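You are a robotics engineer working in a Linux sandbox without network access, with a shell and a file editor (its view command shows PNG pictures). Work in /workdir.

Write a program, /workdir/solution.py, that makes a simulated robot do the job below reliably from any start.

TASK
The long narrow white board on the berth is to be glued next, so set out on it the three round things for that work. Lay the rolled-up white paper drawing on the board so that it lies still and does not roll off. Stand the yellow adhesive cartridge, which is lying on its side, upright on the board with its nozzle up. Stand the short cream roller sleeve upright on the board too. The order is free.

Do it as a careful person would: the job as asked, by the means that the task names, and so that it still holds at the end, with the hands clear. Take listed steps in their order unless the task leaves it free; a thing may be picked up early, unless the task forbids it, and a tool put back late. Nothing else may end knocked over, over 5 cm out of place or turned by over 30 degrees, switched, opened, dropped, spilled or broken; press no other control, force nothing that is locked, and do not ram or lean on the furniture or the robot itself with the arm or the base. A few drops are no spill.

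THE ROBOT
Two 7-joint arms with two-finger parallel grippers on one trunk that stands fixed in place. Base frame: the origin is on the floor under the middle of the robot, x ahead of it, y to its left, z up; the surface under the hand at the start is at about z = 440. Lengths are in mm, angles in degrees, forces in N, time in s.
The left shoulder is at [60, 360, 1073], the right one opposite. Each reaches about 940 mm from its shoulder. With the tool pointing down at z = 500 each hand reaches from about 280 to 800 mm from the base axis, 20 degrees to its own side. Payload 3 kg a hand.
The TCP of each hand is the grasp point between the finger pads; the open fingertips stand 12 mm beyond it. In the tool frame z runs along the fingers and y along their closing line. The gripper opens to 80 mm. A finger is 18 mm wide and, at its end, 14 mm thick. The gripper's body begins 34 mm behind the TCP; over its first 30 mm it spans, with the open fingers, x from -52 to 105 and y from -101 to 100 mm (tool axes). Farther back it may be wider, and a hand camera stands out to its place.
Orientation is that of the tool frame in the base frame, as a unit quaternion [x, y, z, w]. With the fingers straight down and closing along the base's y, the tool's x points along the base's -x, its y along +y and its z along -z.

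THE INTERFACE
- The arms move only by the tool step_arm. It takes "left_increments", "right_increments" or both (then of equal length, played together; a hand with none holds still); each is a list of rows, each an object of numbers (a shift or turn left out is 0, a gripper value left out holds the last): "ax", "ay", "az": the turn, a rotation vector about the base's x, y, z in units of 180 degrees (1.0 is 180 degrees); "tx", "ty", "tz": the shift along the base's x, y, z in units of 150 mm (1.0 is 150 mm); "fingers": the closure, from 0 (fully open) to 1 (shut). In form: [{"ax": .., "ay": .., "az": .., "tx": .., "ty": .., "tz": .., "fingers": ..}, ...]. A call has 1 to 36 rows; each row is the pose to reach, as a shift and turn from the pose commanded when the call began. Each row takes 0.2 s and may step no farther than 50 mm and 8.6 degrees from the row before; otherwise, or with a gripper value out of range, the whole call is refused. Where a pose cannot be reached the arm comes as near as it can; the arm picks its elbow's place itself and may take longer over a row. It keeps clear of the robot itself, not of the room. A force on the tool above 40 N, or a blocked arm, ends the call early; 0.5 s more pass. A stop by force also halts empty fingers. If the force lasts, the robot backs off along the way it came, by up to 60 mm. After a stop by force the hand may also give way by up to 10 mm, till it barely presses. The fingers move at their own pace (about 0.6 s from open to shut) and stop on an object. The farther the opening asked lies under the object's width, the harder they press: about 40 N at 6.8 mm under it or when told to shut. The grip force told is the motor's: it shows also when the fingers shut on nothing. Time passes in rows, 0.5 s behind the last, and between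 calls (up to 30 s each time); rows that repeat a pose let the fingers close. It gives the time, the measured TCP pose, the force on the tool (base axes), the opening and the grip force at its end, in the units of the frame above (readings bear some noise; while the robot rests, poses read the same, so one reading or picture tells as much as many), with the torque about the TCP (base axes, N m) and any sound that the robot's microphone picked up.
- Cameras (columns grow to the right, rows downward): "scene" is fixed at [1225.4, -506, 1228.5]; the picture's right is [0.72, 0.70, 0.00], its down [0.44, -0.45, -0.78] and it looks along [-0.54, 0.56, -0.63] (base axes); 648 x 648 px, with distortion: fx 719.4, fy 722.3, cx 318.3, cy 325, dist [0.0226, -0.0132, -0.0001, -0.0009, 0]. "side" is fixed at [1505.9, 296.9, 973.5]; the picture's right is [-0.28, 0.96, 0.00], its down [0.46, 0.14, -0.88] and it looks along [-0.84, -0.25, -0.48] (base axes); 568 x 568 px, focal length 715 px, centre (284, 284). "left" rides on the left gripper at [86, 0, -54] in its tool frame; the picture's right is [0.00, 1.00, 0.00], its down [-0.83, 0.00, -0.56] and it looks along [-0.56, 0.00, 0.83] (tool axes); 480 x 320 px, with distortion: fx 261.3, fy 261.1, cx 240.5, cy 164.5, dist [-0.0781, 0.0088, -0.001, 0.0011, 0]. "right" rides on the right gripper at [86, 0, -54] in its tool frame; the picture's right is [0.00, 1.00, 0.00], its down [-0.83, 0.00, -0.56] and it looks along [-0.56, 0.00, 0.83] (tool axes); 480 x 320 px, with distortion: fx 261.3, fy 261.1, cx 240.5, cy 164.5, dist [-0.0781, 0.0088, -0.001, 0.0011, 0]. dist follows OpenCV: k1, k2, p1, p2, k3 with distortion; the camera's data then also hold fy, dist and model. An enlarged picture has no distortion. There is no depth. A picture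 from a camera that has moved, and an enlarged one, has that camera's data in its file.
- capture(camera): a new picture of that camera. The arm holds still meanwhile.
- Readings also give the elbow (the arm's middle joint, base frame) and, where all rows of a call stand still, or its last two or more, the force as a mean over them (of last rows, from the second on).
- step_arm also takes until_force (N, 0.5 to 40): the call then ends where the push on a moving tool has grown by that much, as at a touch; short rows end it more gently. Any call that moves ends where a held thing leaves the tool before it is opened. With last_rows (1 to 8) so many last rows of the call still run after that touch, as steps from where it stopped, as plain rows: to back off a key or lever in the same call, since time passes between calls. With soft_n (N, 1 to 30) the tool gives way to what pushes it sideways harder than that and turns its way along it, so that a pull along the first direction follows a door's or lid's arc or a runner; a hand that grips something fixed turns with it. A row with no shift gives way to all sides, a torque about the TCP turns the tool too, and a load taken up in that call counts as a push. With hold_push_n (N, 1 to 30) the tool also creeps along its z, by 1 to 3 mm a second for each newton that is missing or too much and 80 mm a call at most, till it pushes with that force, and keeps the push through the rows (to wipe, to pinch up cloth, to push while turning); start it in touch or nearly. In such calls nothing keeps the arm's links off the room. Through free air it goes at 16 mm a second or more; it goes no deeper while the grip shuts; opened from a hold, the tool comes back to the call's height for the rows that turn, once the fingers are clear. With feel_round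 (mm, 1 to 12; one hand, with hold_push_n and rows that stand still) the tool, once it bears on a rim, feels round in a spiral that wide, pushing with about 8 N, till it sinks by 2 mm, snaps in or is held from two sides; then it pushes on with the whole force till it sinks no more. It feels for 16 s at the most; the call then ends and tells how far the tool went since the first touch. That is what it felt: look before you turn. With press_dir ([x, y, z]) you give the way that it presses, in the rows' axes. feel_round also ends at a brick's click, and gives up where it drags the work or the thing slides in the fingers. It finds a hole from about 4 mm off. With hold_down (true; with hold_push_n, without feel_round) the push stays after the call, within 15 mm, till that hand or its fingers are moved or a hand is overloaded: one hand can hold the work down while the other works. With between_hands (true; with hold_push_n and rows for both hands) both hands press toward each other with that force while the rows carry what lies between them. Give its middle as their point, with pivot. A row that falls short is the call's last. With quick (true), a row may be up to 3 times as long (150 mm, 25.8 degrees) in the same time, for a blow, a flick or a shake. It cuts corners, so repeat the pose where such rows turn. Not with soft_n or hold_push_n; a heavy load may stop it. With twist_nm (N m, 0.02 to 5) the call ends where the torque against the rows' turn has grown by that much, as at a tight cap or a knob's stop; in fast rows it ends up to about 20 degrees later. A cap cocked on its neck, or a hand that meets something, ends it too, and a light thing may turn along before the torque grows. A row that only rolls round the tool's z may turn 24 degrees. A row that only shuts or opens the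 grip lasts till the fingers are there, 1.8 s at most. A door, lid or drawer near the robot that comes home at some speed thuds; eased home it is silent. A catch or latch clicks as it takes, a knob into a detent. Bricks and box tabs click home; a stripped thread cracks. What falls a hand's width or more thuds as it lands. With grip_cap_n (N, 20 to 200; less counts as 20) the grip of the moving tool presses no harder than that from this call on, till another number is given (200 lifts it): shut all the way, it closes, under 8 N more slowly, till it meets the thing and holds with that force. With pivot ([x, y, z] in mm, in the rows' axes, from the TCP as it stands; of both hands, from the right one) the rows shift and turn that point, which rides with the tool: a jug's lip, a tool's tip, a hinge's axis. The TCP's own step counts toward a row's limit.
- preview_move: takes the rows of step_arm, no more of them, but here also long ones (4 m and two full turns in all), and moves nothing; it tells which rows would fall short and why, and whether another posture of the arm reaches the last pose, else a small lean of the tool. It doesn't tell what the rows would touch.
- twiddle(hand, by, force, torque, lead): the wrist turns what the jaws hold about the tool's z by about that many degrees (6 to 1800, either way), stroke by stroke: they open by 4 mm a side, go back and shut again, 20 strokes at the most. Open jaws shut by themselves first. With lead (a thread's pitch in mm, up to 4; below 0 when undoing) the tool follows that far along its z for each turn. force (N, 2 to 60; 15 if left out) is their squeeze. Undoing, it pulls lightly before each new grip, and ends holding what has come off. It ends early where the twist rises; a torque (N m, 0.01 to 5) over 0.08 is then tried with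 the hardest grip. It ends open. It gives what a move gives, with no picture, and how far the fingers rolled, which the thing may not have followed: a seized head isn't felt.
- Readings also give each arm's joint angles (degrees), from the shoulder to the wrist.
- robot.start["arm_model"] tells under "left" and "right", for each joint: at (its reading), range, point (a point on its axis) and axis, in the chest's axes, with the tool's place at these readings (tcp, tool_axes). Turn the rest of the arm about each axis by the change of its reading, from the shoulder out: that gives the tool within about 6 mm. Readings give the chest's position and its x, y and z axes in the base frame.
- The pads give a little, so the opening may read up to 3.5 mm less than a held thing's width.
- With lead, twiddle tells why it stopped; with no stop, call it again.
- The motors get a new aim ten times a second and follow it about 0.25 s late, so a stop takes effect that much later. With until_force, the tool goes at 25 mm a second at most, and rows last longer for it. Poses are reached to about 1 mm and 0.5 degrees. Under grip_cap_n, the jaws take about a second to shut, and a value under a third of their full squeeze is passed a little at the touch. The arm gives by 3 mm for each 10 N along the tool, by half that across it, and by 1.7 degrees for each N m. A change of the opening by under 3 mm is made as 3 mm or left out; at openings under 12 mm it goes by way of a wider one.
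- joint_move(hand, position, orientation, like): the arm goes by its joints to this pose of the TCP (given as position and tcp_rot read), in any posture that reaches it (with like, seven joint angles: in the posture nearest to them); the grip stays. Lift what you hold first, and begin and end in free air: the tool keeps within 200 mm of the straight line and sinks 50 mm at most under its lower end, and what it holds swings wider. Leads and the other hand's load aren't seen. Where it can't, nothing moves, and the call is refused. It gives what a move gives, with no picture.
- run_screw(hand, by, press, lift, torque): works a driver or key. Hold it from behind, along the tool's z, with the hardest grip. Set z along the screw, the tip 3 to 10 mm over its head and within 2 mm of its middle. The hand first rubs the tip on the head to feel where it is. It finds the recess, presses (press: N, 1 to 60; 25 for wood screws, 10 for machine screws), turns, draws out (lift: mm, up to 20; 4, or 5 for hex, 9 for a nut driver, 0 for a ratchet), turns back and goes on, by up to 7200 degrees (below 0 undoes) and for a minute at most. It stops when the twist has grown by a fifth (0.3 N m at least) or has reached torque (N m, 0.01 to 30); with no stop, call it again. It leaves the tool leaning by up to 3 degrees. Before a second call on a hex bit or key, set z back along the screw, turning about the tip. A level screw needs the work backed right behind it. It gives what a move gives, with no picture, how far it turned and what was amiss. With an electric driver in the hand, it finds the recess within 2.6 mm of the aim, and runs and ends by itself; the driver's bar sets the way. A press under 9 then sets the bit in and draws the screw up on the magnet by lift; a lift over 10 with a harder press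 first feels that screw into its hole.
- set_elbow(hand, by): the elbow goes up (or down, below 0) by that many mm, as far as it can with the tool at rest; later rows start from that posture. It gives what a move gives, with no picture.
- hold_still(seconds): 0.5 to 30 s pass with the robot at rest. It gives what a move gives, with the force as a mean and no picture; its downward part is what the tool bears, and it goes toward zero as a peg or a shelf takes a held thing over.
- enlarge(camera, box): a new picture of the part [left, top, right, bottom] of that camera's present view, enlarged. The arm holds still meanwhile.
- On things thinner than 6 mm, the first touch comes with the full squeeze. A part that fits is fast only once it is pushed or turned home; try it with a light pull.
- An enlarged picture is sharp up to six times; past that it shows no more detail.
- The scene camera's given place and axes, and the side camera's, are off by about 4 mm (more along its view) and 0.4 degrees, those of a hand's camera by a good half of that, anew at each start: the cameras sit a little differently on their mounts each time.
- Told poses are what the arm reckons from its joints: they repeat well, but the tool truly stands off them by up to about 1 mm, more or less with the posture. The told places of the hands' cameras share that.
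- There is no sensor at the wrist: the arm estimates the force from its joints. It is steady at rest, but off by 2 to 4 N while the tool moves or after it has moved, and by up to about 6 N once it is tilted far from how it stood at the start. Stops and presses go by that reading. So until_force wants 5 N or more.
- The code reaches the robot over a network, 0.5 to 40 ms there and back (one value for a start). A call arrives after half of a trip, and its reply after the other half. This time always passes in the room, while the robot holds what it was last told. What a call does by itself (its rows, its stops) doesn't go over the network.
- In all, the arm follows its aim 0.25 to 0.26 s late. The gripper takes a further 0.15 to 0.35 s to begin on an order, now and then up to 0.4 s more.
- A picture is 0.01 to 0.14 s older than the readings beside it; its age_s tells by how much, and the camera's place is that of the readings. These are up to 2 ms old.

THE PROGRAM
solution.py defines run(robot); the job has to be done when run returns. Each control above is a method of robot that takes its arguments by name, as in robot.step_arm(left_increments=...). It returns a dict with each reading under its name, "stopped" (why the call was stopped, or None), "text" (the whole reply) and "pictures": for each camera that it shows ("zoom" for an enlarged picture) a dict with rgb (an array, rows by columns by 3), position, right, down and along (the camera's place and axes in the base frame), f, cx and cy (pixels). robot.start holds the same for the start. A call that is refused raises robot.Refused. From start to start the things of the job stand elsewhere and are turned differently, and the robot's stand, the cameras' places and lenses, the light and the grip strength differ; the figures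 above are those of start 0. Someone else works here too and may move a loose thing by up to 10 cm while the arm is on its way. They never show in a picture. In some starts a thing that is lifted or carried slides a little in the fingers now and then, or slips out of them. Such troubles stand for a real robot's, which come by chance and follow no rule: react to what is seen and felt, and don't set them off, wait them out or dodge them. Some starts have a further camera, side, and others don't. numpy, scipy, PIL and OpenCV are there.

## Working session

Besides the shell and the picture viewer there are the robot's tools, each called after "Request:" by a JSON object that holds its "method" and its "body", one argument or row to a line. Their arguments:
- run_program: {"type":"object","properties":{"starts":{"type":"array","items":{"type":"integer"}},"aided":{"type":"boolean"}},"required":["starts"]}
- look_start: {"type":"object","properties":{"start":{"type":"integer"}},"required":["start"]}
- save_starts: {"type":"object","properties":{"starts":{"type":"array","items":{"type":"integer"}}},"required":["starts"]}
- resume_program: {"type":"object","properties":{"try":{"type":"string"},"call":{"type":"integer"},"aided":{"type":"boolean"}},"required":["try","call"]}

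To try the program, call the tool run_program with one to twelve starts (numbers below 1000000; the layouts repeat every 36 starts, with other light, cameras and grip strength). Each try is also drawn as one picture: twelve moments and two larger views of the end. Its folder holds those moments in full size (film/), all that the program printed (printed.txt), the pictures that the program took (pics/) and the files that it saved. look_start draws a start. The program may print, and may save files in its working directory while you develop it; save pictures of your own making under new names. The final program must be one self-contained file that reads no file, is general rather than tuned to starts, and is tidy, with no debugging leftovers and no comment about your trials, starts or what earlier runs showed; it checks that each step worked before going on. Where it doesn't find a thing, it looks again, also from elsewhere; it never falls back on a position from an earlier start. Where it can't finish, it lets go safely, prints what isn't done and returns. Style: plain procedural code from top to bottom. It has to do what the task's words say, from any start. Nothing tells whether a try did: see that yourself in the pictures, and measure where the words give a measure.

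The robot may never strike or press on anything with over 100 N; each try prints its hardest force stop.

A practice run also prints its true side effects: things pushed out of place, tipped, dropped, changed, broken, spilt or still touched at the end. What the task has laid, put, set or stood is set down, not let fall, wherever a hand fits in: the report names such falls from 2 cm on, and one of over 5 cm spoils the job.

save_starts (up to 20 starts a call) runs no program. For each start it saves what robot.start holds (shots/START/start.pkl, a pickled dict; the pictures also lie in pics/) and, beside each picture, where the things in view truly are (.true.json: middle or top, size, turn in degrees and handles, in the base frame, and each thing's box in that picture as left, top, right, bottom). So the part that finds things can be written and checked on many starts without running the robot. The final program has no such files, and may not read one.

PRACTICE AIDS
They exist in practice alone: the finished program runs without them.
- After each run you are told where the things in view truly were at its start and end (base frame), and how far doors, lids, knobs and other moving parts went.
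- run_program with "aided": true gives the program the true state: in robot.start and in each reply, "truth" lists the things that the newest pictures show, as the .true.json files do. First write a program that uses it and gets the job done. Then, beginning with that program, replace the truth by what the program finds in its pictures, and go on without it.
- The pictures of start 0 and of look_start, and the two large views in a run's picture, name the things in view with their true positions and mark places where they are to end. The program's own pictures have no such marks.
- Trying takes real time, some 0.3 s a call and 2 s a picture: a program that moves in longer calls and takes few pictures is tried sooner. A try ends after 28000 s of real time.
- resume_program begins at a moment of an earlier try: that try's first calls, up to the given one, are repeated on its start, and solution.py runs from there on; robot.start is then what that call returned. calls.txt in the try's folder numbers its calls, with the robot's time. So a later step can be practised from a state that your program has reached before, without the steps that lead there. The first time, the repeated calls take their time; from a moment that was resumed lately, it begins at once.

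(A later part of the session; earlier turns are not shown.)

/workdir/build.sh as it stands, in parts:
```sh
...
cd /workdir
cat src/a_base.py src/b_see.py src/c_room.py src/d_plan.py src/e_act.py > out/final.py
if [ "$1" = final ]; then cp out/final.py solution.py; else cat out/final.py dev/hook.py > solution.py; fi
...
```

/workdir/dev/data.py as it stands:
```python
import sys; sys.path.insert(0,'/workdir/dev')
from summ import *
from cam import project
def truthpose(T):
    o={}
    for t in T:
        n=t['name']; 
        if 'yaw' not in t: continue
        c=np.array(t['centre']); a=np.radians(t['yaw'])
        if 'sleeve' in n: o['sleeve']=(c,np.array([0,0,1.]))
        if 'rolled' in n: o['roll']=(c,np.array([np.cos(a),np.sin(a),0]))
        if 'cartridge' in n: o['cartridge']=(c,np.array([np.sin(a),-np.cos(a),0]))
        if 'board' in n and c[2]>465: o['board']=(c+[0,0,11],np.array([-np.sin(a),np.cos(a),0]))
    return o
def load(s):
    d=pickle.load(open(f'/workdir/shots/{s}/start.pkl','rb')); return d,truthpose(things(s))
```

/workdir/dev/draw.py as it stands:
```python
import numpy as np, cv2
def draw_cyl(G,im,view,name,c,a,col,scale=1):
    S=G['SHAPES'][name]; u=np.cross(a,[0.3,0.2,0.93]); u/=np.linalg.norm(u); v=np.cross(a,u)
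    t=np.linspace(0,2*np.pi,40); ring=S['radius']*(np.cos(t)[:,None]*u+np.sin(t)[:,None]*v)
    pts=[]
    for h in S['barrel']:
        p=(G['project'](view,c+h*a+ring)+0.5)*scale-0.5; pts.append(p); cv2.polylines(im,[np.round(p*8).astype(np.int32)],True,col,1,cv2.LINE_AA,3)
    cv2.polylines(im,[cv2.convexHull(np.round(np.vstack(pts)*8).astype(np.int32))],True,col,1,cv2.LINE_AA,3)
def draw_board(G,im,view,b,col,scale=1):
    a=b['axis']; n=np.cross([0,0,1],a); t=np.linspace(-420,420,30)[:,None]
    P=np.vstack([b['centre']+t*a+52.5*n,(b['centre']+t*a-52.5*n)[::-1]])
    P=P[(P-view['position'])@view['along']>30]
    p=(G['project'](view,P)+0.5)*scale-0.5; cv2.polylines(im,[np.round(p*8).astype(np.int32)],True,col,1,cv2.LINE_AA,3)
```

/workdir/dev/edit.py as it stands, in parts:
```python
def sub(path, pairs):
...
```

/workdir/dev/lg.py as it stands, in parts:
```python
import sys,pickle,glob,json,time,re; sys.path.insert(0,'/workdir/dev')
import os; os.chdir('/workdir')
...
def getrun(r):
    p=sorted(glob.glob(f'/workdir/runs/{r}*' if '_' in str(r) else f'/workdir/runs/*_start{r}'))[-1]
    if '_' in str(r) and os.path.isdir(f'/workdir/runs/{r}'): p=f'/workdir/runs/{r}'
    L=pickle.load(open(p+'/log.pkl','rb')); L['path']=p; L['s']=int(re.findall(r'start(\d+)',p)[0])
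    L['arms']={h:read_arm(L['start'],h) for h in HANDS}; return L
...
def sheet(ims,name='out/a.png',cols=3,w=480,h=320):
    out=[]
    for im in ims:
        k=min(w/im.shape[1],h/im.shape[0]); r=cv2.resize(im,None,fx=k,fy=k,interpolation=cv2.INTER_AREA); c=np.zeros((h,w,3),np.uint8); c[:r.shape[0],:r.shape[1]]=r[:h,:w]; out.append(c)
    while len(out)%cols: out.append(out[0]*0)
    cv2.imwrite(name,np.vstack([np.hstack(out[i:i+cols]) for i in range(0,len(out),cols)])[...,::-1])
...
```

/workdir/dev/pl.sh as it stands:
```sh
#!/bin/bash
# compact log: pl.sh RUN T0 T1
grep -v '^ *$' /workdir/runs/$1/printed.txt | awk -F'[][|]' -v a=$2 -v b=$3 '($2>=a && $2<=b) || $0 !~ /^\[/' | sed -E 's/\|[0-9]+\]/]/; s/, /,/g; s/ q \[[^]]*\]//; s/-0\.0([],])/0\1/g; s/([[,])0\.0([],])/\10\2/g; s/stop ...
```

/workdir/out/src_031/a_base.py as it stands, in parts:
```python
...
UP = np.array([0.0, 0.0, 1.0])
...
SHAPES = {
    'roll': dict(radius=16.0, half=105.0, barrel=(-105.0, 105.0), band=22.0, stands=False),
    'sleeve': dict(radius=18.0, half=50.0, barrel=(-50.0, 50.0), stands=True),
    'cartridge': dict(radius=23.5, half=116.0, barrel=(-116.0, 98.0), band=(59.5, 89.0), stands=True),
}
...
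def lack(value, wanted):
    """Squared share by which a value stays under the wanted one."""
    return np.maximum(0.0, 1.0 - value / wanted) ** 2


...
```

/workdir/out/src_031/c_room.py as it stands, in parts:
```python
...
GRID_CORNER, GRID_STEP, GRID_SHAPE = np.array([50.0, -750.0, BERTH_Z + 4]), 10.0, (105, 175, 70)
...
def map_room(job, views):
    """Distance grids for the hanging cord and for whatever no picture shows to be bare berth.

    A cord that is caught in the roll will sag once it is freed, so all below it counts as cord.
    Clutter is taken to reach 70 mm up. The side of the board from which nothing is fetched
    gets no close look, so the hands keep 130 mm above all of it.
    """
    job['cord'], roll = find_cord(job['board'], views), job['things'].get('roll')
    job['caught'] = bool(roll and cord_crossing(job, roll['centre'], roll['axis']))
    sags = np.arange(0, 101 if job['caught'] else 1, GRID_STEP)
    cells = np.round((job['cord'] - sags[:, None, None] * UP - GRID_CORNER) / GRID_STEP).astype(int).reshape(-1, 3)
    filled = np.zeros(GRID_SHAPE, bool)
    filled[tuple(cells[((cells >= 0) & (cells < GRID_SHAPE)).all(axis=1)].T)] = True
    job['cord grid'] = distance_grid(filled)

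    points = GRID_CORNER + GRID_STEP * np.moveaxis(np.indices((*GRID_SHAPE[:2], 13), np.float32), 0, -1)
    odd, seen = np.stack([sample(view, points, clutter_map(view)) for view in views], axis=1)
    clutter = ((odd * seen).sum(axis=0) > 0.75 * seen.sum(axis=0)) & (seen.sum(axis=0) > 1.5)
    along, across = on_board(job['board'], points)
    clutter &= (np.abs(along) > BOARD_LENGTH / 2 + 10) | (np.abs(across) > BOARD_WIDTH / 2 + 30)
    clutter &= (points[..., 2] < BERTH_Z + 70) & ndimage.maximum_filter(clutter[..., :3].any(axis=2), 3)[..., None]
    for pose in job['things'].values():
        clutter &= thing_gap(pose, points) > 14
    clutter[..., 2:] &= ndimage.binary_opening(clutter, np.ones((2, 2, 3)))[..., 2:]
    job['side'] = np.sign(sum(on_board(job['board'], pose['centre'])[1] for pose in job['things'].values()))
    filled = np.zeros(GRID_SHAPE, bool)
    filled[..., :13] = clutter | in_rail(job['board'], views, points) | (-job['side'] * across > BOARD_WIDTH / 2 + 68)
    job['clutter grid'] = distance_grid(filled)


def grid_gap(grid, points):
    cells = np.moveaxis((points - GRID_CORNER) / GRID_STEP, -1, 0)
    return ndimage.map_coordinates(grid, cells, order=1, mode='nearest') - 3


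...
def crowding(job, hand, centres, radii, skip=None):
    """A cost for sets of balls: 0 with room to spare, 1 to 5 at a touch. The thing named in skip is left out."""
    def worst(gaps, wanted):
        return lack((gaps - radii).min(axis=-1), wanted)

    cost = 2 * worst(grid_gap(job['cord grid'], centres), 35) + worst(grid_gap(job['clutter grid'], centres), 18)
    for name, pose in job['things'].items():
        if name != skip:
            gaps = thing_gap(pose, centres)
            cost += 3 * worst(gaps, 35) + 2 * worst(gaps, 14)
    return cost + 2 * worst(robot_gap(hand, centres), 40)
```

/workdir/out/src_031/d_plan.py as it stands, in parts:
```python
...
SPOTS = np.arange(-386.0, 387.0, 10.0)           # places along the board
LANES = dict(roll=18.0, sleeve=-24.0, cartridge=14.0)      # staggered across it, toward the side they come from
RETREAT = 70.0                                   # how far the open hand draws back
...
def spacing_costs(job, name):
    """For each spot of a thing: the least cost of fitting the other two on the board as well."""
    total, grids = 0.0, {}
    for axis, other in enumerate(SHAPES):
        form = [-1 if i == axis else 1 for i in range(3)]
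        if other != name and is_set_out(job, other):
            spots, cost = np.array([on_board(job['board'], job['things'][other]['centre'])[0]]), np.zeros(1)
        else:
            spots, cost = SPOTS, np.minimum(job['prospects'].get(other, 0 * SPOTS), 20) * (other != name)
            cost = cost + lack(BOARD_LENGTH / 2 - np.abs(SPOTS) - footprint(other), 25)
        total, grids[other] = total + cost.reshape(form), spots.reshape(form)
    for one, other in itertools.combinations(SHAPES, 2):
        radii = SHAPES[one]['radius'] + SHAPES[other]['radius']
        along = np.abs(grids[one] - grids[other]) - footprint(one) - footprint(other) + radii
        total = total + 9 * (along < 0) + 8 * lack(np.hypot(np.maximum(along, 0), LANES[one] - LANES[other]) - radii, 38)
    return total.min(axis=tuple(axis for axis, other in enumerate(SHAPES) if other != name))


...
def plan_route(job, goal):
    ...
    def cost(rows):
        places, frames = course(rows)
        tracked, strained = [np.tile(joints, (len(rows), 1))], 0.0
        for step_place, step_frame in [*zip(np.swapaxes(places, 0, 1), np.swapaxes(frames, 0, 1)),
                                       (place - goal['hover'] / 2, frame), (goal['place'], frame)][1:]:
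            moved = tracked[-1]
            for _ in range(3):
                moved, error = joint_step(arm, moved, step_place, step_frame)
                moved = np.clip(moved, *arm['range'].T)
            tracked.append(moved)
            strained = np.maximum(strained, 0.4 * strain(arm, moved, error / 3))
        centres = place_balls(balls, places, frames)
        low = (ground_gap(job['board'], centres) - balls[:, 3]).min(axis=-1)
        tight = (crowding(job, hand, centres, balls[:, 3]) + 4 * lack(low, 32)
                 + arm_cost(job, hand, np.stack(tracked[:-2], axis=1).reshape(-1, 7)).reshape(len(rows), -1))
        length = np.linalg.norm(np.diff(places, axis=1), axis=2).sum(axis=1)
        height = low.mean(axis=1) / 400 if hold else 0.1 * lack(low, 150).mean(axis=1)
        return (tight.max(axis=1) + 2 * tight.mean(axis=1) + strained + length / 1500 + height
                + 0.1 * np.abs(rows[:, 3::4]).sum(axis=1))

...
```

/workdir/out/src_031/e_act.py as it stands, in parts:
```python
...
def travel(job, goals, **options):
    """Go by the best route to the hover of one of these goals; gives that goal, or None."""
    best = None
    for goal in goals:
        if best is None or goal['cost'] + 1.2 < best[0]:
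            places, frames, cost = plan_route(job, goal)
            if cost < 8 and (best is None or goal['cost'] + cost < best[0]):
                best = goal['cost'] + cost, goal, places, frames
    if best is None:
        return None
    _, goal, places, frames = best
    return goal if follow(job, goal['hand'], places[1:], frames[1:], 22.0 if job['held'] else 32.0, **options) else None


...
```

```bash
cd /workdir && dev/pl.sh 031_start195 150 230 135 | grep " loc roll"; python3 - <<'EOF'
import sys; sys.path.insert(0,'/workdir/dev')
from lg import *
L=getrun('031_start195'); print([(i,v['camera'],round(v['reading']['t'])) for i,v in enumerate(L['views']) if v['reading']['t']>130])
ims=[]
for i,v in enumerate(L['views']):
    if v['reading']['t']>150 and v['camera']!='left':
        im=cv2.imdecode(v['picture']['rgb'],1)
        if v['camera']=='scene': im=im[170:410,130:490]
        if v['camera']=='side': im=im[150:390,110:470]
        im=cv2.resize(im,(480,320)); cv2.putText(im,f"{i} t{v['reading']['t']:.0f}",(5,20),0,0.7,(255,0,0),2); ims.append(im)
sheet(ims[:12])
EOF
```

```text
[172] loc roll v33 _ [483,-112,456] ax[-0.95,0.3,0] m0.73 
[179] loc roll v37 _ [485,-113,457] ax[-0.95,0.3,0.01] m0.77 
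[181] loc roll v38 _ [482,-111,460] ax[-0.95,0.31,0.04] m0.63 
[204] loc roll v41 _ [507,54,502] ax[-0.99,0.14,-0.02] m0.68 
[214] loc roll v45 _ [507,51,500] ax[-0.99,0.11,0] m0.68 
[(29, 'right', 131), (30, 'right', 133), (31, 'scene', 161), (32, 'side', 161), (33, 'right', 172), (34, 'left', 172), (35, 'scene', 172), (36, 'side', 172), (37, 'right', 179), (38, 'right', 181), (39, 'scene', 193), (40, 'side', 193), (41, 'right', 204), (42, 'left', 204), (43, 'scene', 204), (44, 'side', 204), (45, 'right', 214), (46, 'left', 214), (47, 'scene', 214), (48, 'side', 214)]
```

View /workdir/out/a.png

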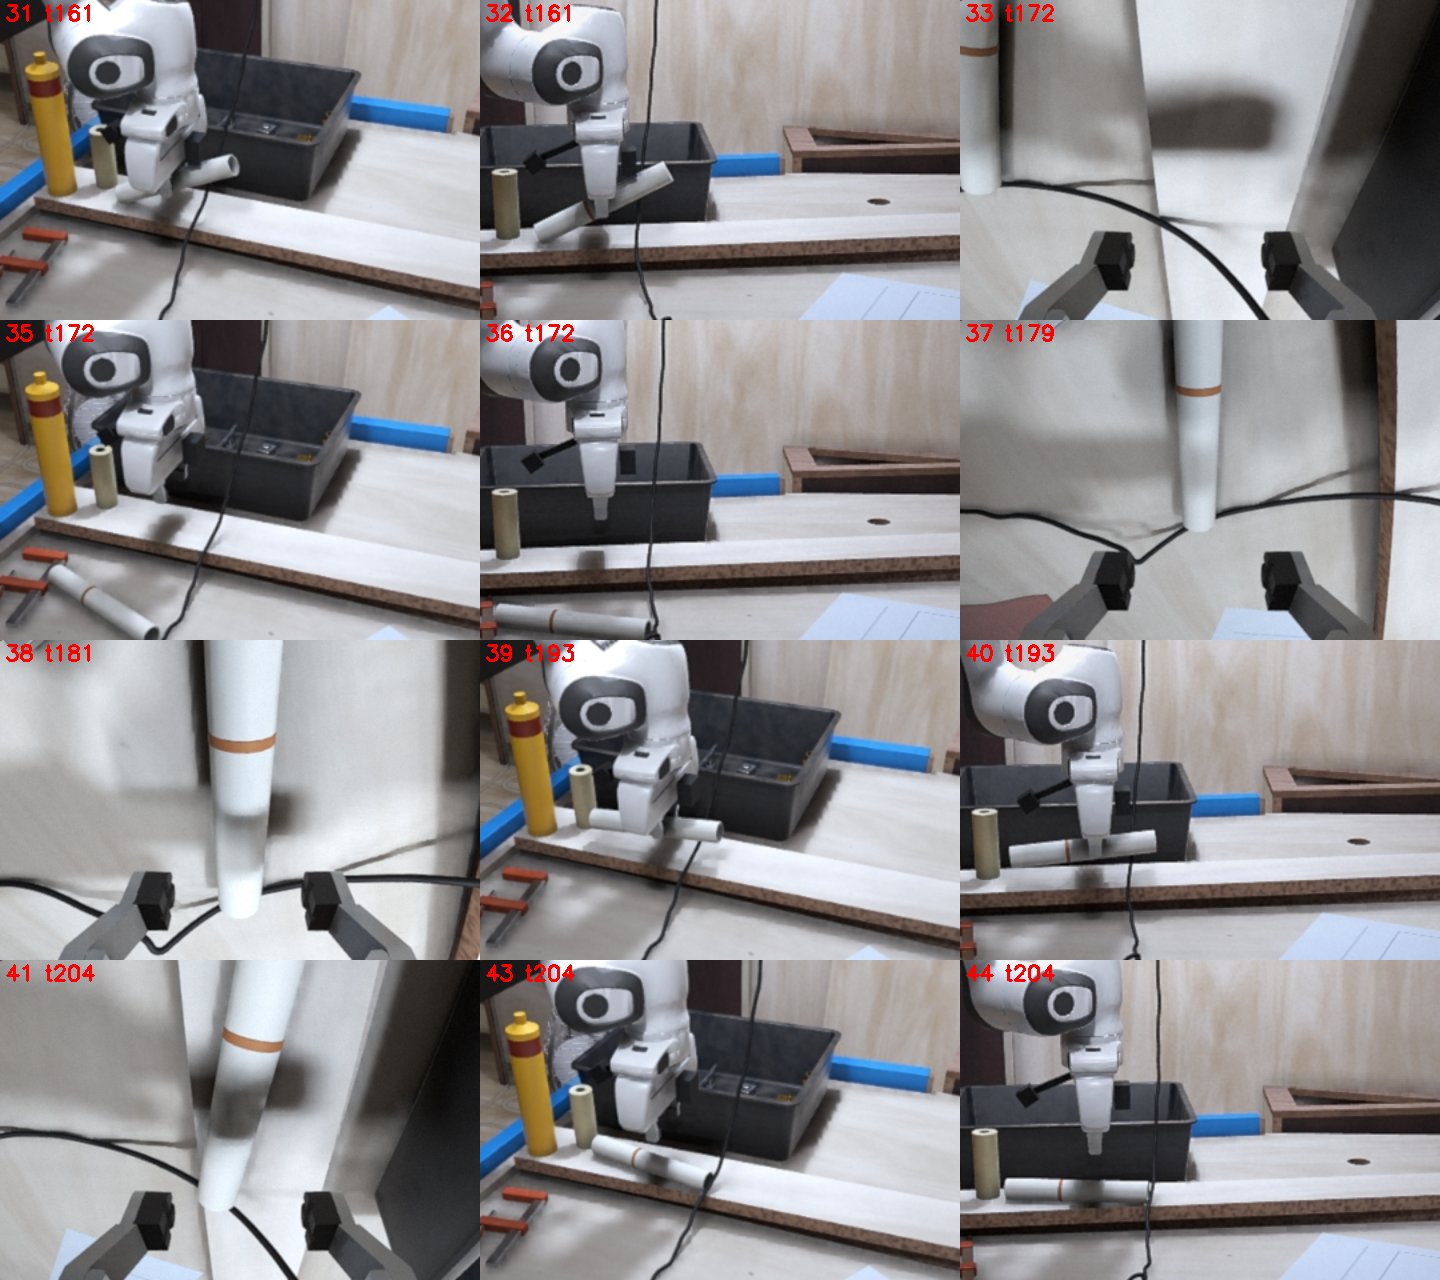

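```bash
cd /workdir && cat dev/t_cord2.py | head -20; python3 - <<'EOF'
import sys; sys.path.insert(0,'/workdir/dev')
from lg import *
ims=[]
for s in (180,161,164,162):
    L=getrun(f'031_start{s}'); hv=[i for i,v in enumerate(L['views']) if v['held'] and v['held']['name']=='roll']
    t=L['views'][hv[0]]['reading']['t']
    sel=[hv[0]]+[i for i,v in enumerate(L['views']) if v['reading']['t']>t and v['camera']=='right'][:2]
    for i in sel:
        v=L['views'][i]; im=cv2.imdecode(v['picture']['rgb'],1)
        if v['camera']=='scene': im=im[150:450,100:550]
        im=cv2.resize(im,(480,320)); cv2.putText(im,f"{s}:{i} t{v['reading']['t']:.0f}",(5,20),0,0.7,(255,0,0),2); ims.append(im)
sheet(ims,w=420,h=280)
EOF
```

```text
import sys; sys.path.insert(0,'/workdir/dev')
import lg
from lg import *
ims=[]
def desc(b,c):
    if not len(c): return 'none'
    al,ac=on_board(b,c); o=[]
    for a in (-150,-52,0,52):
        i=np.argmin(np.abs(ac-a)); o.append('(%4.0f,%3.0f)'%(al[i],c[i,2]-BOARD_Z))
    return ' '.join(o)
for r in sys.argv[1:]:
    L=getrun(r); e=[e for e in L['events'] if e['kind']=='stock'][-1]; b=e['board']
    loc=[x for x in L['events'] if x['kind']=='locate' and x['name']=='roll' and len(x['views'])>=3 and x['t']>e['t']]
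    out=[desc(b,e['cord'])]
    for x in (loc[0],loc[-1]):
        vs=[getview(L,i) for i in x['views']]; c=find_cord(b,vs); out.append(desc(b,c))
        if x is loc[0]:
            im=vs[0]['rgb'].copy()
            for p in project(vs[0],c[::4]): cv2.circle(im,(int(p[0]),int(p[1])),2,(255,0,255),-1)
            cv2.putText(im,r[9:],(5,25),0,0.9,(255,0,0),2); ims.append(im)
```

View /workdir/out/a.png

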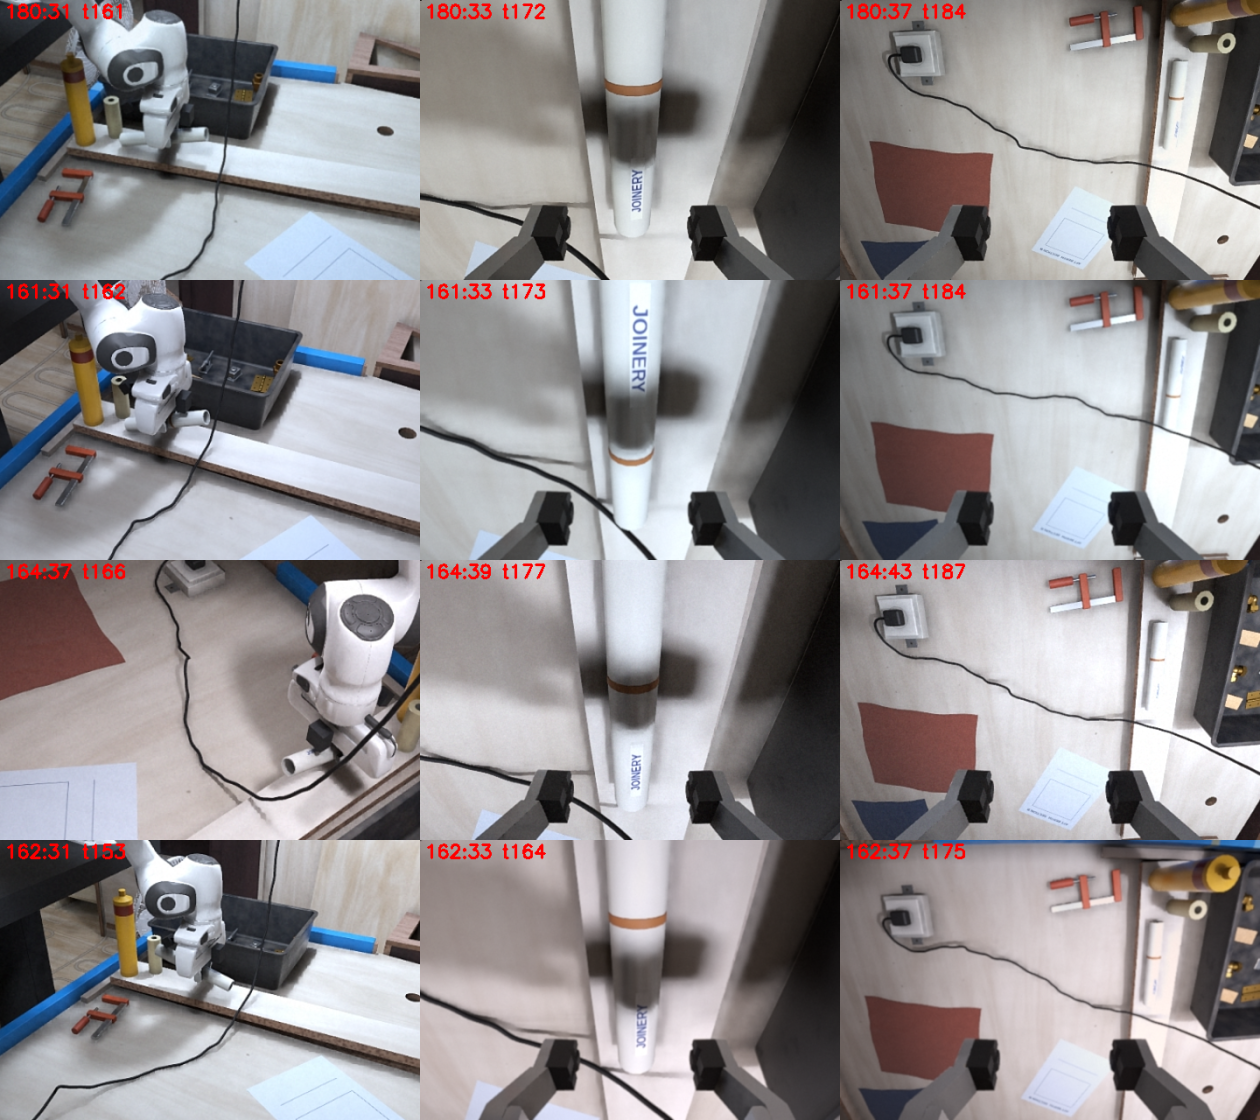

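```bash
cd /workdir && cat > out/ed8.py <<'EOF'
import sys; sys.path.insert(0,'/workdir/dev')
from edit import sub
sub('src/c_room.py',[
("A cord that is caught in the roll will sag once it is freed, so all below it counts as cord.",
 "A cord that is caught in the roll will sag and swing once it is freed, so it is given more room."),
("""    sags = np.arange(0, 101 if job['caught'] else 1, GRID_STEP)
    cells = np.round((job['cord'] - sags[:, None, None] * UP - GRID_CORNER) / GRID_STEP).astype(int).reshape(-1, 3)
""","""    play = [sag * UP + swing * job['board']['axis'] for sag in range(0, 101, 10) for swing in range(0, 41, 10)]
    cord = np.vstack([job['cord'] - shift for shift in play]) if job['caught'] else job['cord']
    cells = np.round((cord - GRID_CORNER) / GRID_STEP).astype(int)
"""),
])
sub('src/d_plan.py',[
("LANES = dict(roll=18.0, sleeve=-24.0, cartridge=14.0)","LANES = dict(roll=23.0, sleeve=-27.0, cartridge=12.0)"),
(("    for one, other in itertools.combinations(SHAPES, 2):","    return total.min(axis=tuple("),
"""    for one, other, least, wanted in (('roll', 'sleeve', 60, 115), ('roll', 'cartridge', 128, 168),
                                      ('sleeve', 'cartridge', 25, 72)):        # distances of their middles along it
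        total = total + 8 * np.minimum(lack(np.abs(grids[one] - grids[other]) - least, wanted - least), 3)
"""),
])
EOF
python3 out/ed8.py; ./build.sh; dev/mockall.sh q 180 195 161 164 162 112 116 131 137 110 117 121 127 120 130 1 11 33
```

```text
1508 out/final.py
 1 YYY | R r0.7 r0.2 @-206 0.5 r0.6 | S r1.4 r0.2 @-316 1.4 r1.1 | C r1.4 r0.2 @-386 0.7 r1.0 r0.3 || thin15s+ mg10 sh0 rows261 32s
11 YYY | R r1.0 r0.2 @-206 0.9 r1.3 | S r1.4 r0.2 @-316 1.3 r1.0 | C r1.2 r0.2 @-386 0.6 r1.2 r0.3 || cord21c+ thin15s+ mg9 sh0 rows285 26s
33 YYY | R r1.2 r0.4 @-206 0.7 r0.7 | S r1.4 r0.2 @-316 1.4 r1.0 | C r1.4 r0.2 @-386 0.7 r1.0 r0.3 || thin15s+ clam24r+ mg5 sh0 rows262 33s
110 YYY | S r1.0 r0.1 @-326 1.0 r0.5 | C r1.7 r0.2 @-386 1.4 r2.3 r2.3 r0.3 | R r2.8 r0.3 shedTruez[0.2, 0.6, -0.7] @-216 2.6 r5.1 r0.3 || cord19r+ thin18r+ mg8 sh0 rows358 31s
112 YYY | S r1.2 r0.1 @-326 1.1 r0.5 | C r2.3 r0.2 @-386 1.8 r1.8 r0.3 | R r4.4 r0.4 shedTruez[0.2, 0.6, -0.7] @-216 4.6 r7.2 r0.3 || cord20r+ thin18r+ sock19r- plug-1r-[405, -385, 458] mg8 sh0 rows344 35s
116 YYY | S r1.2 r0.1 @-326 1.1 r0.5 | C r2.0 r0.2 @-386 1.5 r2.6 r2.6 r0.3 | R r4.0 r0.3 shedTruez[0.2, 0.6, -0.7] @-226 3.2 r6.4 r8.5 r0.4 || cord18c+ thin15r+ plug11r- mg9 sh0 rows349 33s
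117 YYY | R r7.5 r0.2 NUDGE r0.3 | R r2.3 r0.4 @-206 0.8 r1.3 r0.3 | S r1.4 r0.3 @-316 1.3 r1.1 | C r1.1 r0.2 @-386 0.6 r1.0 r0.3 || cord23c+ thin15s+ rail-0r-[345, -298, 458] sock14r+ mg7 sh0 rows444 37s
120 YYY | R r0.9 r0.2 @-206 0.8 r0.9 | S r1.4 r0.2 @-316 1.4 r1.0 | C r1.5 r0.2 @-386 1.0 r1.4 r0.3 || thin15s+ mg7 sh0 rows263 31s
121 YYY | R l2.2 r0.2 @114 0.9 r0.9 r0.5 | S l0.8 r0.3 @-206 0.5 r0.5 r0.3 | C l0.7 r0.3 @-276 0.5 r1.1 r0.3 || cord22r- rail1r-[467, 27, 458] sock24r+ mg10 sh0 rows346 30s
127 YYY | R r0.8 r0.2 @-196 0.6 r1.2 | S l1.3 r0.3 r0.5 @-306 1.1 r1.0 | C r1.1 r0.3 r0.3 @-376 0.7 r1.5 r0.3 || cord19r+ thin15s+ mg6 sh0 rows314 40s
130 YYY | R r0.7 r0.2 @-206 0.6 r0.5 | S r1.3 r0.2 @-316 1.4 r1.1 | C r1.4 r0.2 @-386 0.7 r1.0 r0.3 || thin15s+ mg8 sh0 rows264 24s
131 YYY | S r1.2 r0.2 @-326 1.1 r0.6 | C l2.3 r0.3 r0.3 @-386 1.5 r2.4 r2.4 | R r3.6 r0.4 r0.3 shedTruez[0.2, 0.6, -0.7] @-216 3.5 r6.2 r0.5 || cord15r+ thin18r+ mg10 sh0 rows374 44s
137 YYY | S r0.9 r0.1 @-316 0.9 r0.5 | C r1.1 r0.2 @-386 0.7 r1.4 r0.3 | R r2.9 r0.3 shedTruez[0.2, 0.7, -0.7] @-206 2.7 r5.5 r5.3 r0.3 || cord18r+ thin18r+ mg1 sh0 rows331 34s
161 YYY | S l1.2 r0.2 r0.4 @-326 1.0 r0.5 | C l1.9 r0.1 @-386 1.5 r1.6 | R r3.2 r0.3 r0.3 shedTruez[0.1, 0.7, -0.7] @-216 2.0 r5.1 r6.7 r0.5 || cord15r+ thin18r+ mg6 sh0 rows372 36s
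162 YYY | S r1.6 r0.4 @-326 1.0 r0.5 | C r1.9 r0.2 @-386 1.4 r1.8 r1.7 r0.3 | R r4.3 r0.3 shedTruez[0.2, 0.6, -0.7] @-216 2.4 r5.4 r5.7 r0.5 || cord17r+ thin18r+ mg3 sh0 rows334 35s
164 YYY | S r0.9 r0.1 @-316 0.9 r0.5 | C r1.1 r0.2 @-386 0.7 r1.5 r0.3 | R r3.3 r0.3 shedTruez[0.2, 0.6, -0.7] @-206 2.9 r5.8 r5.6 r0.4 || cord21r+ thin18r+ mg4 sh0 rows335 30s
180 YYY | S r1.1 r0.1 @-316 1.1 r0.5 | C l1.3 r0.3 r0.4 @-386 0.7 r1.8 | R r4.2 r0.4 r0.2 shedTruez[0.2, 0.6, -0.7] @-216 3.6 r6.5 r8.7 r0.7 || cord21r+ thin15r+ mg6 sh0 rows356 39s
195 YYY | S r1.2 r0.1 @-326 1.2 r0.5 | C r2.0 r0.2 @-386 1.5 r1.5 r1.4 r0.3 | R r3.4 r0.3 shedTruez[0.1, 0.7, -0.7] @-216 2.8 r5.9 r5.4 r0.3 || cord21r+ thin18r+ mg3 sh0 rows349 35s
```

```bash
cd /workdir && cat > out/ed9.py <<'EOF'
import sys; sys.path.insert(0,'/workdir/dev')
from edit import sub
sub('src/c_room.py',[("worst(grid_gap(job['clutter grid'], centres), 18)","1.5 * worst(grid_gap(job['clutter grid'], centres), 26)")])
sub('src/d_plan.py',[
("""        length = np.linalg.norm(np.diff(places, axis=1), axis=2).sum(axis=1)
""","""        tight = np.maximum(tight - tight[:, [0, -1]] @ weights[:, [0, -1]].T ** 2, 0)      # the ends are as they are
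        length = np.linalg.norm(np.diff(places, axis=1), axis=2).sum(axis=1)
"""),
])
sub('src/e_act.py',[("goal['cost'] + 1.2 < best[0]","goal['cost'] + 0.9 < best[0]")])
EOF
python3 out/ed9.py; ./build.sh; dev/mockall.sh q 180 195 161 164 162 112 116 131 117 121 3 34 10 21
```

```text
1509 out/final.py
 3 YYY | R r1.0 r0.2 @-196 0.6 r0.5 r0.3 | S r1.1 r0.3 @-316 1.0 r0.5 | C l1.0 r0.3 r0.4 @-386 0.7 r0.4 r0.4 || thin18s+ rail10r- mg9 sh0 rows363 29s
10 YYY | R r0.9 r0.3 @-206 0.8 r0.4 | S r1.3 r0.2 @-316 1.3 r0.5 | C r1.1 r0.2 @-386 0.6 r0.6 r0.3 || cord21c+ thin15s+ rail7r+ mg8 sh0 rows274 25s
21 YYY | R r0.6 r0.2 @-206 0.5 r0.4 | S r1.3 r0.3 @-316 1.3 r0.5 | C r1.4 r0.2 @-386 1.0 r0.8 r0.3 || cord22c+ thin15s+ rail16r+ mg9 sh0 rows286 31s
34 YYY | R r0.7 r0.2 @-206 0.5 r0.4 | S r1.3 r0.2 @-316 1.4 r0.5 | C r1.4 r0.2 @-386 0.7 r0.5 r0.3 || thin15s+ rail15r+ mg9 sh0 rows262 21s
112 YYY | S r1.2 r0.1 @-326 1.1 r0.5 | C r2.3 r0.2 @-386 1.8 r0.5 r0.3 | R r4.5 r0.4 shedTruez[0.3, 0.8, -0.6] @-216 4.2 r0.5 r0.3 || cord21r+ thin18r+ sock19r- plug9r- mg8 sh0 rows327 28s
116 YYY | S r1.2 r0.1 @-326 1.1 r0.5 | C r2.0 r0.2 @-386 1.5 r0.7 r0.3 | R r4.0 r0.3 shedTruez[-0.0, 0.5, -0.9] @-226 3.2 r0.4 r0.3 || cord18c+ thin15r+ plug11r- mg9 sh0 rows340 29s
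117 YYY | R r7.8 r0.2 NUDGE r0.3 | R r2.8 r0.4 @-206 0.8 r0.4 r0.3 | S r1.4 r0.3 @-316 1.3 r0.5 | C r1.2 r0.2 @-386 0.7 r0.6 r0.3 || cord23c+ thin15s+ rail-0r-[345, -298, 458] sock14r+ mg7 sh0 rows450 34s
121 YYY | R l2.7 r0.2 @114 0.9 r0.7 r0.4 | S l0.8 r0.3 @-206 0.4 r0.4 r0.3 | C l0.7 r0.3 @-276 0.5 r0.3 r0.3 || cord19r- rail1r-[467, 27, 458] mg10 sh0 rows355 24s
131 YYY | S r1.2 r0.2 @-326 1.1 r0.5 | C l2.6 r0.3 r0.3 @-386 1.5 r0.4 | R r3.6 r0.4 r0.3 shedTruez[0.2, 0.6, -0.7] @-216 3.5 r0.5 r0.5 || cord15r+ thin18r+ mg11 sh0 rows374 38s
161 YYY | S l1.2 r0.2 r0.4 @-326 1.0 r0.4 | C l1.9 r0.1 @-386 1.5 r0.4 | R r3.2 r0.3 r0.3 shedTruez[0.1, 0.7, -0.7] @-216 2.0 r0.5 r0.4 || cord15r+ thin18r+ mg1 sh0 rows364 38s
162 YYY | S r1.6 r0.4 @-326 1.0 r0.4 | C r1.9 r0.2 @-386 1.4 r0.8 r0.3 | R r4.3 r0.3 shedTruez[0.2, 0.6, -0.7] @-216 2.4 r0.5 r0.3 || cord17r+ thin18r+ mg3 sh0 rows333 30s
164 YYY | S r0.9 r0.1 @-316 0.9 r0.4 | C r1.1 r0.2 @-386 0.7 r0.5 r0.3 | R r3.3 r0.3 shedTruez[0.2, 0.6, -0.7] @-206 2.9 r0.6 r0.4 || cord21r+ thin18r+ mg3 sh0 rows334 30s
180 YYY | S r1.1 r0.1 @-316 1.1 r0.5 | C l1.7 r0.3 r0.4 @-386 0.7 r0.4 | R r4.2 r0.4 r0.2 shedTruez[0.2, 0.6, -0.7] @-216 3.6 r0.5 r0.5 || cord21r+ thin15r+ mg6 sh0 rows351 35s
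195 YYY | S r1.2 r0.1 @-326 1.2 r0.5 | C r2.0 r0.2 @-386 1.5 r0.5 r0.3 | R r3.4 r0.3 shedTruez[0.1, 0.7, -0.7] @-216 2.8 r0.6 r0.4 || cord21r+ thin16r+ mg3 sh0 rows338 29s
```

Request:
{"method": "run_program", "body": {
  "starts": [231,197,148,152,167,209,157,153]
}}

```text
start 231: the program ran to its end; ended at 195 s after 87 calls; force stops 0; side effects: none; picture: runs/032_start231/film.png
truly, at the start (base frame, mm): roller sleeve middle [744.0, -185.0, 490.0], turned -97.0 degrees; lining board middle [700.0, 86.0, 473.0], turned -86.0 degrees; rolled joinery drawing middle [570.0, -249.0, 466.0], turned 174.0 degrees; bonding adhesive cartridge middle [538.0, -80.0, 463.0], turned -108.0 degrees; work light cord middle [621.0, -31.0, 797.0]; oak wedge middle [610.0, 290.0, 454.0], turned -103.0 degrees; brass tee middle [533.0, 289.0, 459.0], turned -95.0 degrees; lining board middle [720.0, 98.0, 451.0], turned -88.0 degrees; parts crate middle [480.0, 345.0, 502.0], turned -87.0 degrees; brass hinge middle [610.0, 405.0, 447.0], turned -79.0 degrees; oak wedge middle [440.0, 290.0, 454.0], turned -99.0 degrees; door catch middle [525.0, 405.0, 455.0], turned -99.0 degrees; bronze union middle [640.0, 455.0, 469.0], turned -90.0 degrees; work light plug middle [400.0, -550.0, 482.0], turned 0.0 degrees; small clamp middle [348.0, -114.0, 449.0], turned -80.0 degrees; deck cleat middle [440.0, 405.0, 460.0], turned -87.0 degrees
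truly, at the end (base frame, mm): roller sleeve middle [383.0, 91.0, 534.0], turned -98.0 degrees; lining board middle [700.0, 86.0, 473.0], turned -86.0 degrees; rolled joinery drawing middle [480.0, 49.0, 500.0], turned 4.0 degrees; bonding adhesive cartridge middle [312.0, 50.0, 600.0], turned 165.0 degrees; work light cord middle [582.0, -6.0, 795.0]

start 197: the program ran to its end; ended at 204 s after 91 calls; force stops 0; side effects: none; picture: runs/032_start197/film.png
truly, at the start (base frame, mm): roller sleeve middle [677.0, 59.0, 490.0], turned 26.0 degrees; lining board middle [650.0, 186.0, 473.0], turned -86.0 degrees; rolled joinery drawing middle [514.0, -144.0, 463.0], turned 29.0 degrees; bonding adhesive cartridge middle [488.0, 20.0, 463.0], turned -108.0 degrees; work light cord middle [554.0, 77.0, 794.0]; brass tee middle [483.0, 389.0, 459.0], turned -95.0 degrees; oak wedge middle [560.0, 390.0, 454.0], turned -103.0 degrees; parts crate middle [430.0, 445.0, 502.0], turned -87.0 degrees; brass hinge middle [560.0, 505.0, 447.0], turned -79.0 degrees; door catch middle [475.0, 505.0, 455.0], turned -99.0 degrees; bronze union middle [590.0, 555.0, 469.0], turned -90.0 degrees; deck cleat middle [390.0, 505.0, 460.0], turned -87.0 degrees; lining board middle [670.0, 198.0, 451.0], turned -88.0 degrees; brass hinge middle [305.0, 505.0, 447.0], turned -102.0 degrees; drawing sheet middle [900.0, -40.0, 440.0], its own corners [[818.0, 122.0, 440.0], [720.0, -63.0, 440.0], [982.0, -203.0, 440.0], [1080.0, -17.0, 440.0]], 100% lying open; bronze union middle [258.0, 557.0, 469.0], turned -90.0 degrees
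truly, at the end (base frame, mm): roller sleeve middle [321.0, 195.0, 534.0], turned 65.0 degrees; lining board middle [650.0, 186.0, 473.0], turned -86.0 degrees; rolled joinery drawing middle [441.0, 150.0, 500.0], turned 4.0 degrees; bonding adhesive cartridge middle [269.0, 145.0, 600.0], turned -154.0 degrees; work light cord middle [524.0, 108.0, 793.0]

start 148: the program ran to its end; ended at 187 s after 86 calls; force stops 0; side effects: none; picture: runs/032_start148/film.png
truly, at the start (base frame, mm): roller sleeve middle [679.0, -179.0, 490.0], turned -157.0 degrees; lining board middle [650.0, 136.0, 473.0], turned -86.0 degrees; rolled joinery drawing middle [422.0, -388.0, 464.0], turned 164.0 degrees; bonding adhesive cartridge middle [488.0, -30.0, 463.0], turned -108.0 degrees; work light cord middle [585.0, 48.0, 802.0]; oak wedge middle [560.0, 340.0, 454.0], turned -103.0 degrees; lining board middle [670.0, 148.0, 451.0], turned -88.0 degrees; brass tee middle [483.0, 339.0, 459.0], turned -95.0 degrees; work light plug middle [350.0, -500.0, 482.0], turned 0.0 degrees; parts crate middle [430.0, 395.0, 502.0], turned -87.0 degrees; brass hinge middle [560.0, 455.0, 447.0], turned -79.0 degrees; bronze union middle [590.0, 505.0, 469.0], turned -90.0 degrees; dust cloth middle [750.0, -551.0, 441.0], its own corners [[616.0, -347.0, 441.0], [578.0, -708.0, 441.0], [876.0, -748.0, 441.0], [913.0, -387.0, 442.0]], 100% lying open; door catch middle [475.0, 455.0, 455.0], turned -99.0 degrees; oak wedge middle [390.0, 340.0, 454.0], turned -99.0 degrees; deck cleat middle [390.0, 455.0, 460.0], turned -87.0 degrees
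truly, at the end (base frame, mm): roller sleeve middle [324.0, 137.0, 534.0], turned -156.0 degrees; lining board middle [650.0, 136.0, 473.0], turned -86.0 degrees; rolled joinery drawing middle [438.0, 95.0, 500.0], turned -176.0 degrees; bonding adhesive cartridge middle [266.0, 98.0, 600.0], turned -155.0 degrees; work light cord middle [559.0, 44.0, 797.0]

start 152: the program ran to its end; ended at 201 s after 90 calls; force stops 0; side effects: none; picture: runs/032_start152/film.png
truly, at the start (base frame, mm): roller sleeve middle [713.0, -182.0, 490.0], turned 92.0 degrees; lining board middle [700.0, 136.0, 473.0], turned -86.0 degrees; rolled joinery drawing middle [512.0, -391.0, 468.0], turned 162.0 degrees; bonding adhesive cartridge middle [538.0, -30.0, 463.0], turned -108.0 degrees; work light cord middle [619.0, 25.0, 796.0]; work light plug middle [400.0, -500.0, 482.0], turned 0.0 degrees; brass tee middle [533.0, 339.0, 459.0], turned -95.0 degrees; oak wedge middle [610.0, 340.0, 454.0], turned -103.0 degrees; parts crate middle [480.0, 395.0, 502.0], turned -87.0 degrees; lining board middle [720.0, 148.0, 451.0], turned -87.0 degrees; oak wedge middle [440.0, 340.0, 454.0], turned -99.0 degrees; brass hinge middle [610.0, 455.0, 447.0], turned -79.0 degrees; door catch middle [525.0, 455.0, 455.0], turned -99.0 degrees; bronze union middle [640.0, 505.0, 469.0], turned -90.0 degrees; brass elbow middle [360.0, 335.0, 460.0], turned -89.0 degrees; deck cleat middle [440.0, 455.0, 460.0], turned -87.0 degrees
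truly, at the end (base frame, mm): roller sleeve middle [375.0, 140.0, 534.0], turned 94.0 degrees; lining board middle [700.0, 136.0, 473.0], turned -86.0 degrees; rolled joinery drawing middle [482.0, 98.0, 500.0], turned 4.0 degrees; bonding adhesive cartridge middle [317.0, 92.0, 600.0], turned 165.0 degrees; work light cord middle [611.0, 40.0, 799.0]

start 167: the program ran to its end; ended at 331 s after 156 calls; force stops 0; side effects: none; picture: runs/032_start167/film.png
truly, at the start (base frame, mm): roller sleeve middle [696.0, -215.0, 490.0], turned -176.0 degrees; lining board middle [650.0, 186.0, 473.0], turned -86.0 degrees; rolled joinery drawing middle [463.0, -277.0, 468.0], turned -175.0 degrees; bonding adhesive cartridge middle [488.0, 20.0, 463.0], turned -108.0 degrees; work light cord middle [586.0, 70.0, 800.0]; lining board middle [670.0, 198.0, 451.0], turned -88.0 degrees; oak wedge middle [560.0, 390.0, 454.0], turned -103.0 degrees; brass tee middle [483.0, 389.0, 459.0], turned -95.0 degrees; dust cloth middle [750.0, -501.0, 441.0], its own corners [[616.0, -297.0, 441.0], [578.0, -658.0, 441.0], [876.0, -698.0, 441.0], [913.0, -337.0, 442.0]], 100% lying open; work light plug middle [350.0, -450.0, 482.0], turned 0.0 degrees; parts crate middle [430.0, 445.0, 502.0], turned -87.0 degrees; brass hinge middle [560.0, 505.0, 447.0], turned -79.0 degrees; oak wedge middle [390.0, 390.0, 454.0], turned -99.0 degrees; bronze union middle [590.0, 555.0, 469.0], turned -90.0 degrees; door catch middle [475.0, 505.0, 455.0], turned -99.0 degrees
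truly, at the end (base frame, mm): roller sleeve middle [327.0, 190.0, 534.0], turned -176.0 degrees; lining board middle [650.0, 186.0, 473.0], turned -86.0 degrees; rolled joinery drawing middle [436.0, 147.0, 500.0], turned 4.0 degrees; bonding adhesive cartridge middle [267.0, 146.0, 600.0], turned -164.0 degrees; work light cord middle [524.0, 95.0, 795.0]

start 209: the program ran to its end; ended at 194 s after 85 calls; force stops 0; side effects: none; picture: runs/032_start209/film.png
truly, at the start (base frame, mm): roller sleeve middle [697.0, -97.0, 490.0], turned 15.0 degrees; lining board middle [650.0, 86.0, 473.0], turned -86.0 degrees; rolled joinery drawing middle [518.0, -262.0, 462.0], turned -12.0 degrees; bonding adhesive cartridge middle [488.0, -80.0, 463.0], turned -108.0 degrees; work light cord middle [594.0, -25.0, 801.0]; oak wedge middle [560.0, 290.0, 454.0], turned -103.0 degrees; lining board middle [670.0, 98.0, 451.0], turned -88.0 degrees; brass tee middle [483.0, 289.0, 459.0], turned -95.0 degrees; parts crate middle [430.0, 345.0, 502.0], turned -87.0 degrees; brass hinge middle [560.0, 405.0, 447.0], turned -79.0 degrees; bronze union middle [590.0, 455.0, 469.0], turned -90.0 degrees; door catch middle [475.0, 405.0, 455.0], turned -99.0 degrees; oak wedge middle [390.0, 290.0, 454.0], turned -99.0 degrees; small clamp middle [298.0, -114.0, 449.0], turned -80.0 degrees; brass elbow middle [310.0, 285.0, 460.0], turned -89.0 degrees; work light plug middle [350.0, -550.0, 482.0], turned 0.0 degrees
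truly, at the end (base frame, mm): roller sleeve middle [331.0, 91.0, 534.0], turned 15.0 degrees; lining board middle [650.0, 86.0, 473.0], turned -86.0 degrees; rolled joinery drawing middle [443.0, 48.0, 500.0], turned -176.0 degrees; bonding adhesive cartridge middle [263.0, 51.0, 600.0], turned -165.0 degrees; work light cord middle [532.0, 4.0, 793.0]

start 157: the simulator could not run this start; take another

start 153: the program ran to its end; ended at 248 s after 118 calls; force stops 0; side effects: none; picture: runs/032_start153/film.png
truly, at the start (base frame, mm): roller sleeve middle [735.0, -238.0, 490.0], turned -172.0 degrees; lining board middle [700.0, 136.0, 473.0], turned -86.0 degrees; rolled joinery drawing middle [260.0, -338.0, 456.0], turned 90.0 degrees; bonding adhesive cartridge middle [538.0, -30.0, 463.0], turned -108.0 degrees; oak wedge middle [610.0, 340.0, 454.0], turned -103.0 degrees; brass tee middle [533.0, 339.0, 459.0], turned -95.0 degrees; work light cord middle [621.0, 23.0, 796.0]; parts crate middle [480.0, 395.0, 502.0], turned -87.0 degrees; lining board middle [720.0, 148.0, 451.0], turned -88.0 degrees; brass hinge middle [610.0, 455.0, 447.0], turned -79.0 degrees; door catch middle [525.0, 455.0, 455.0], turned -99.0 degrees; bronze union middle [640.0, 505.0, 469.0], turned -90.0 degrees; oak wedge middle [440.0, 340.0, 454.0], turned -99.0 degrees; work light plug middle [400.0, -500.0, 482.0], turned 0.0 degrees; deck cleat middle [440.0, 455.0, 460.0], turned -87.0 degrees; dust cloth middle [800.0, -551.0, 441.0], its own corners [[666.0, -347.0, 441.0], [628.0, -708.0, 441.0], [926.0, -748.0, 441.0], [963.0, -387.0, 442.0]], 100% lying open
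truly, at the end (base frame, mm): roller sleeve middle [381.0, 141.0, 534.0], turned -172.0 degrees; lining board middle [700.0, 136.0, 473.0], turned -86.0 degrees; rolled joinery drawing middle [503.0, 99.0, 500.0], turned 4.0 degrees; bonding adhesive cartridge middle [315.0, 100.0, 600.0], turned 165.0 degrees; work light cord middle [606.0, 25.0, 795.0]
```

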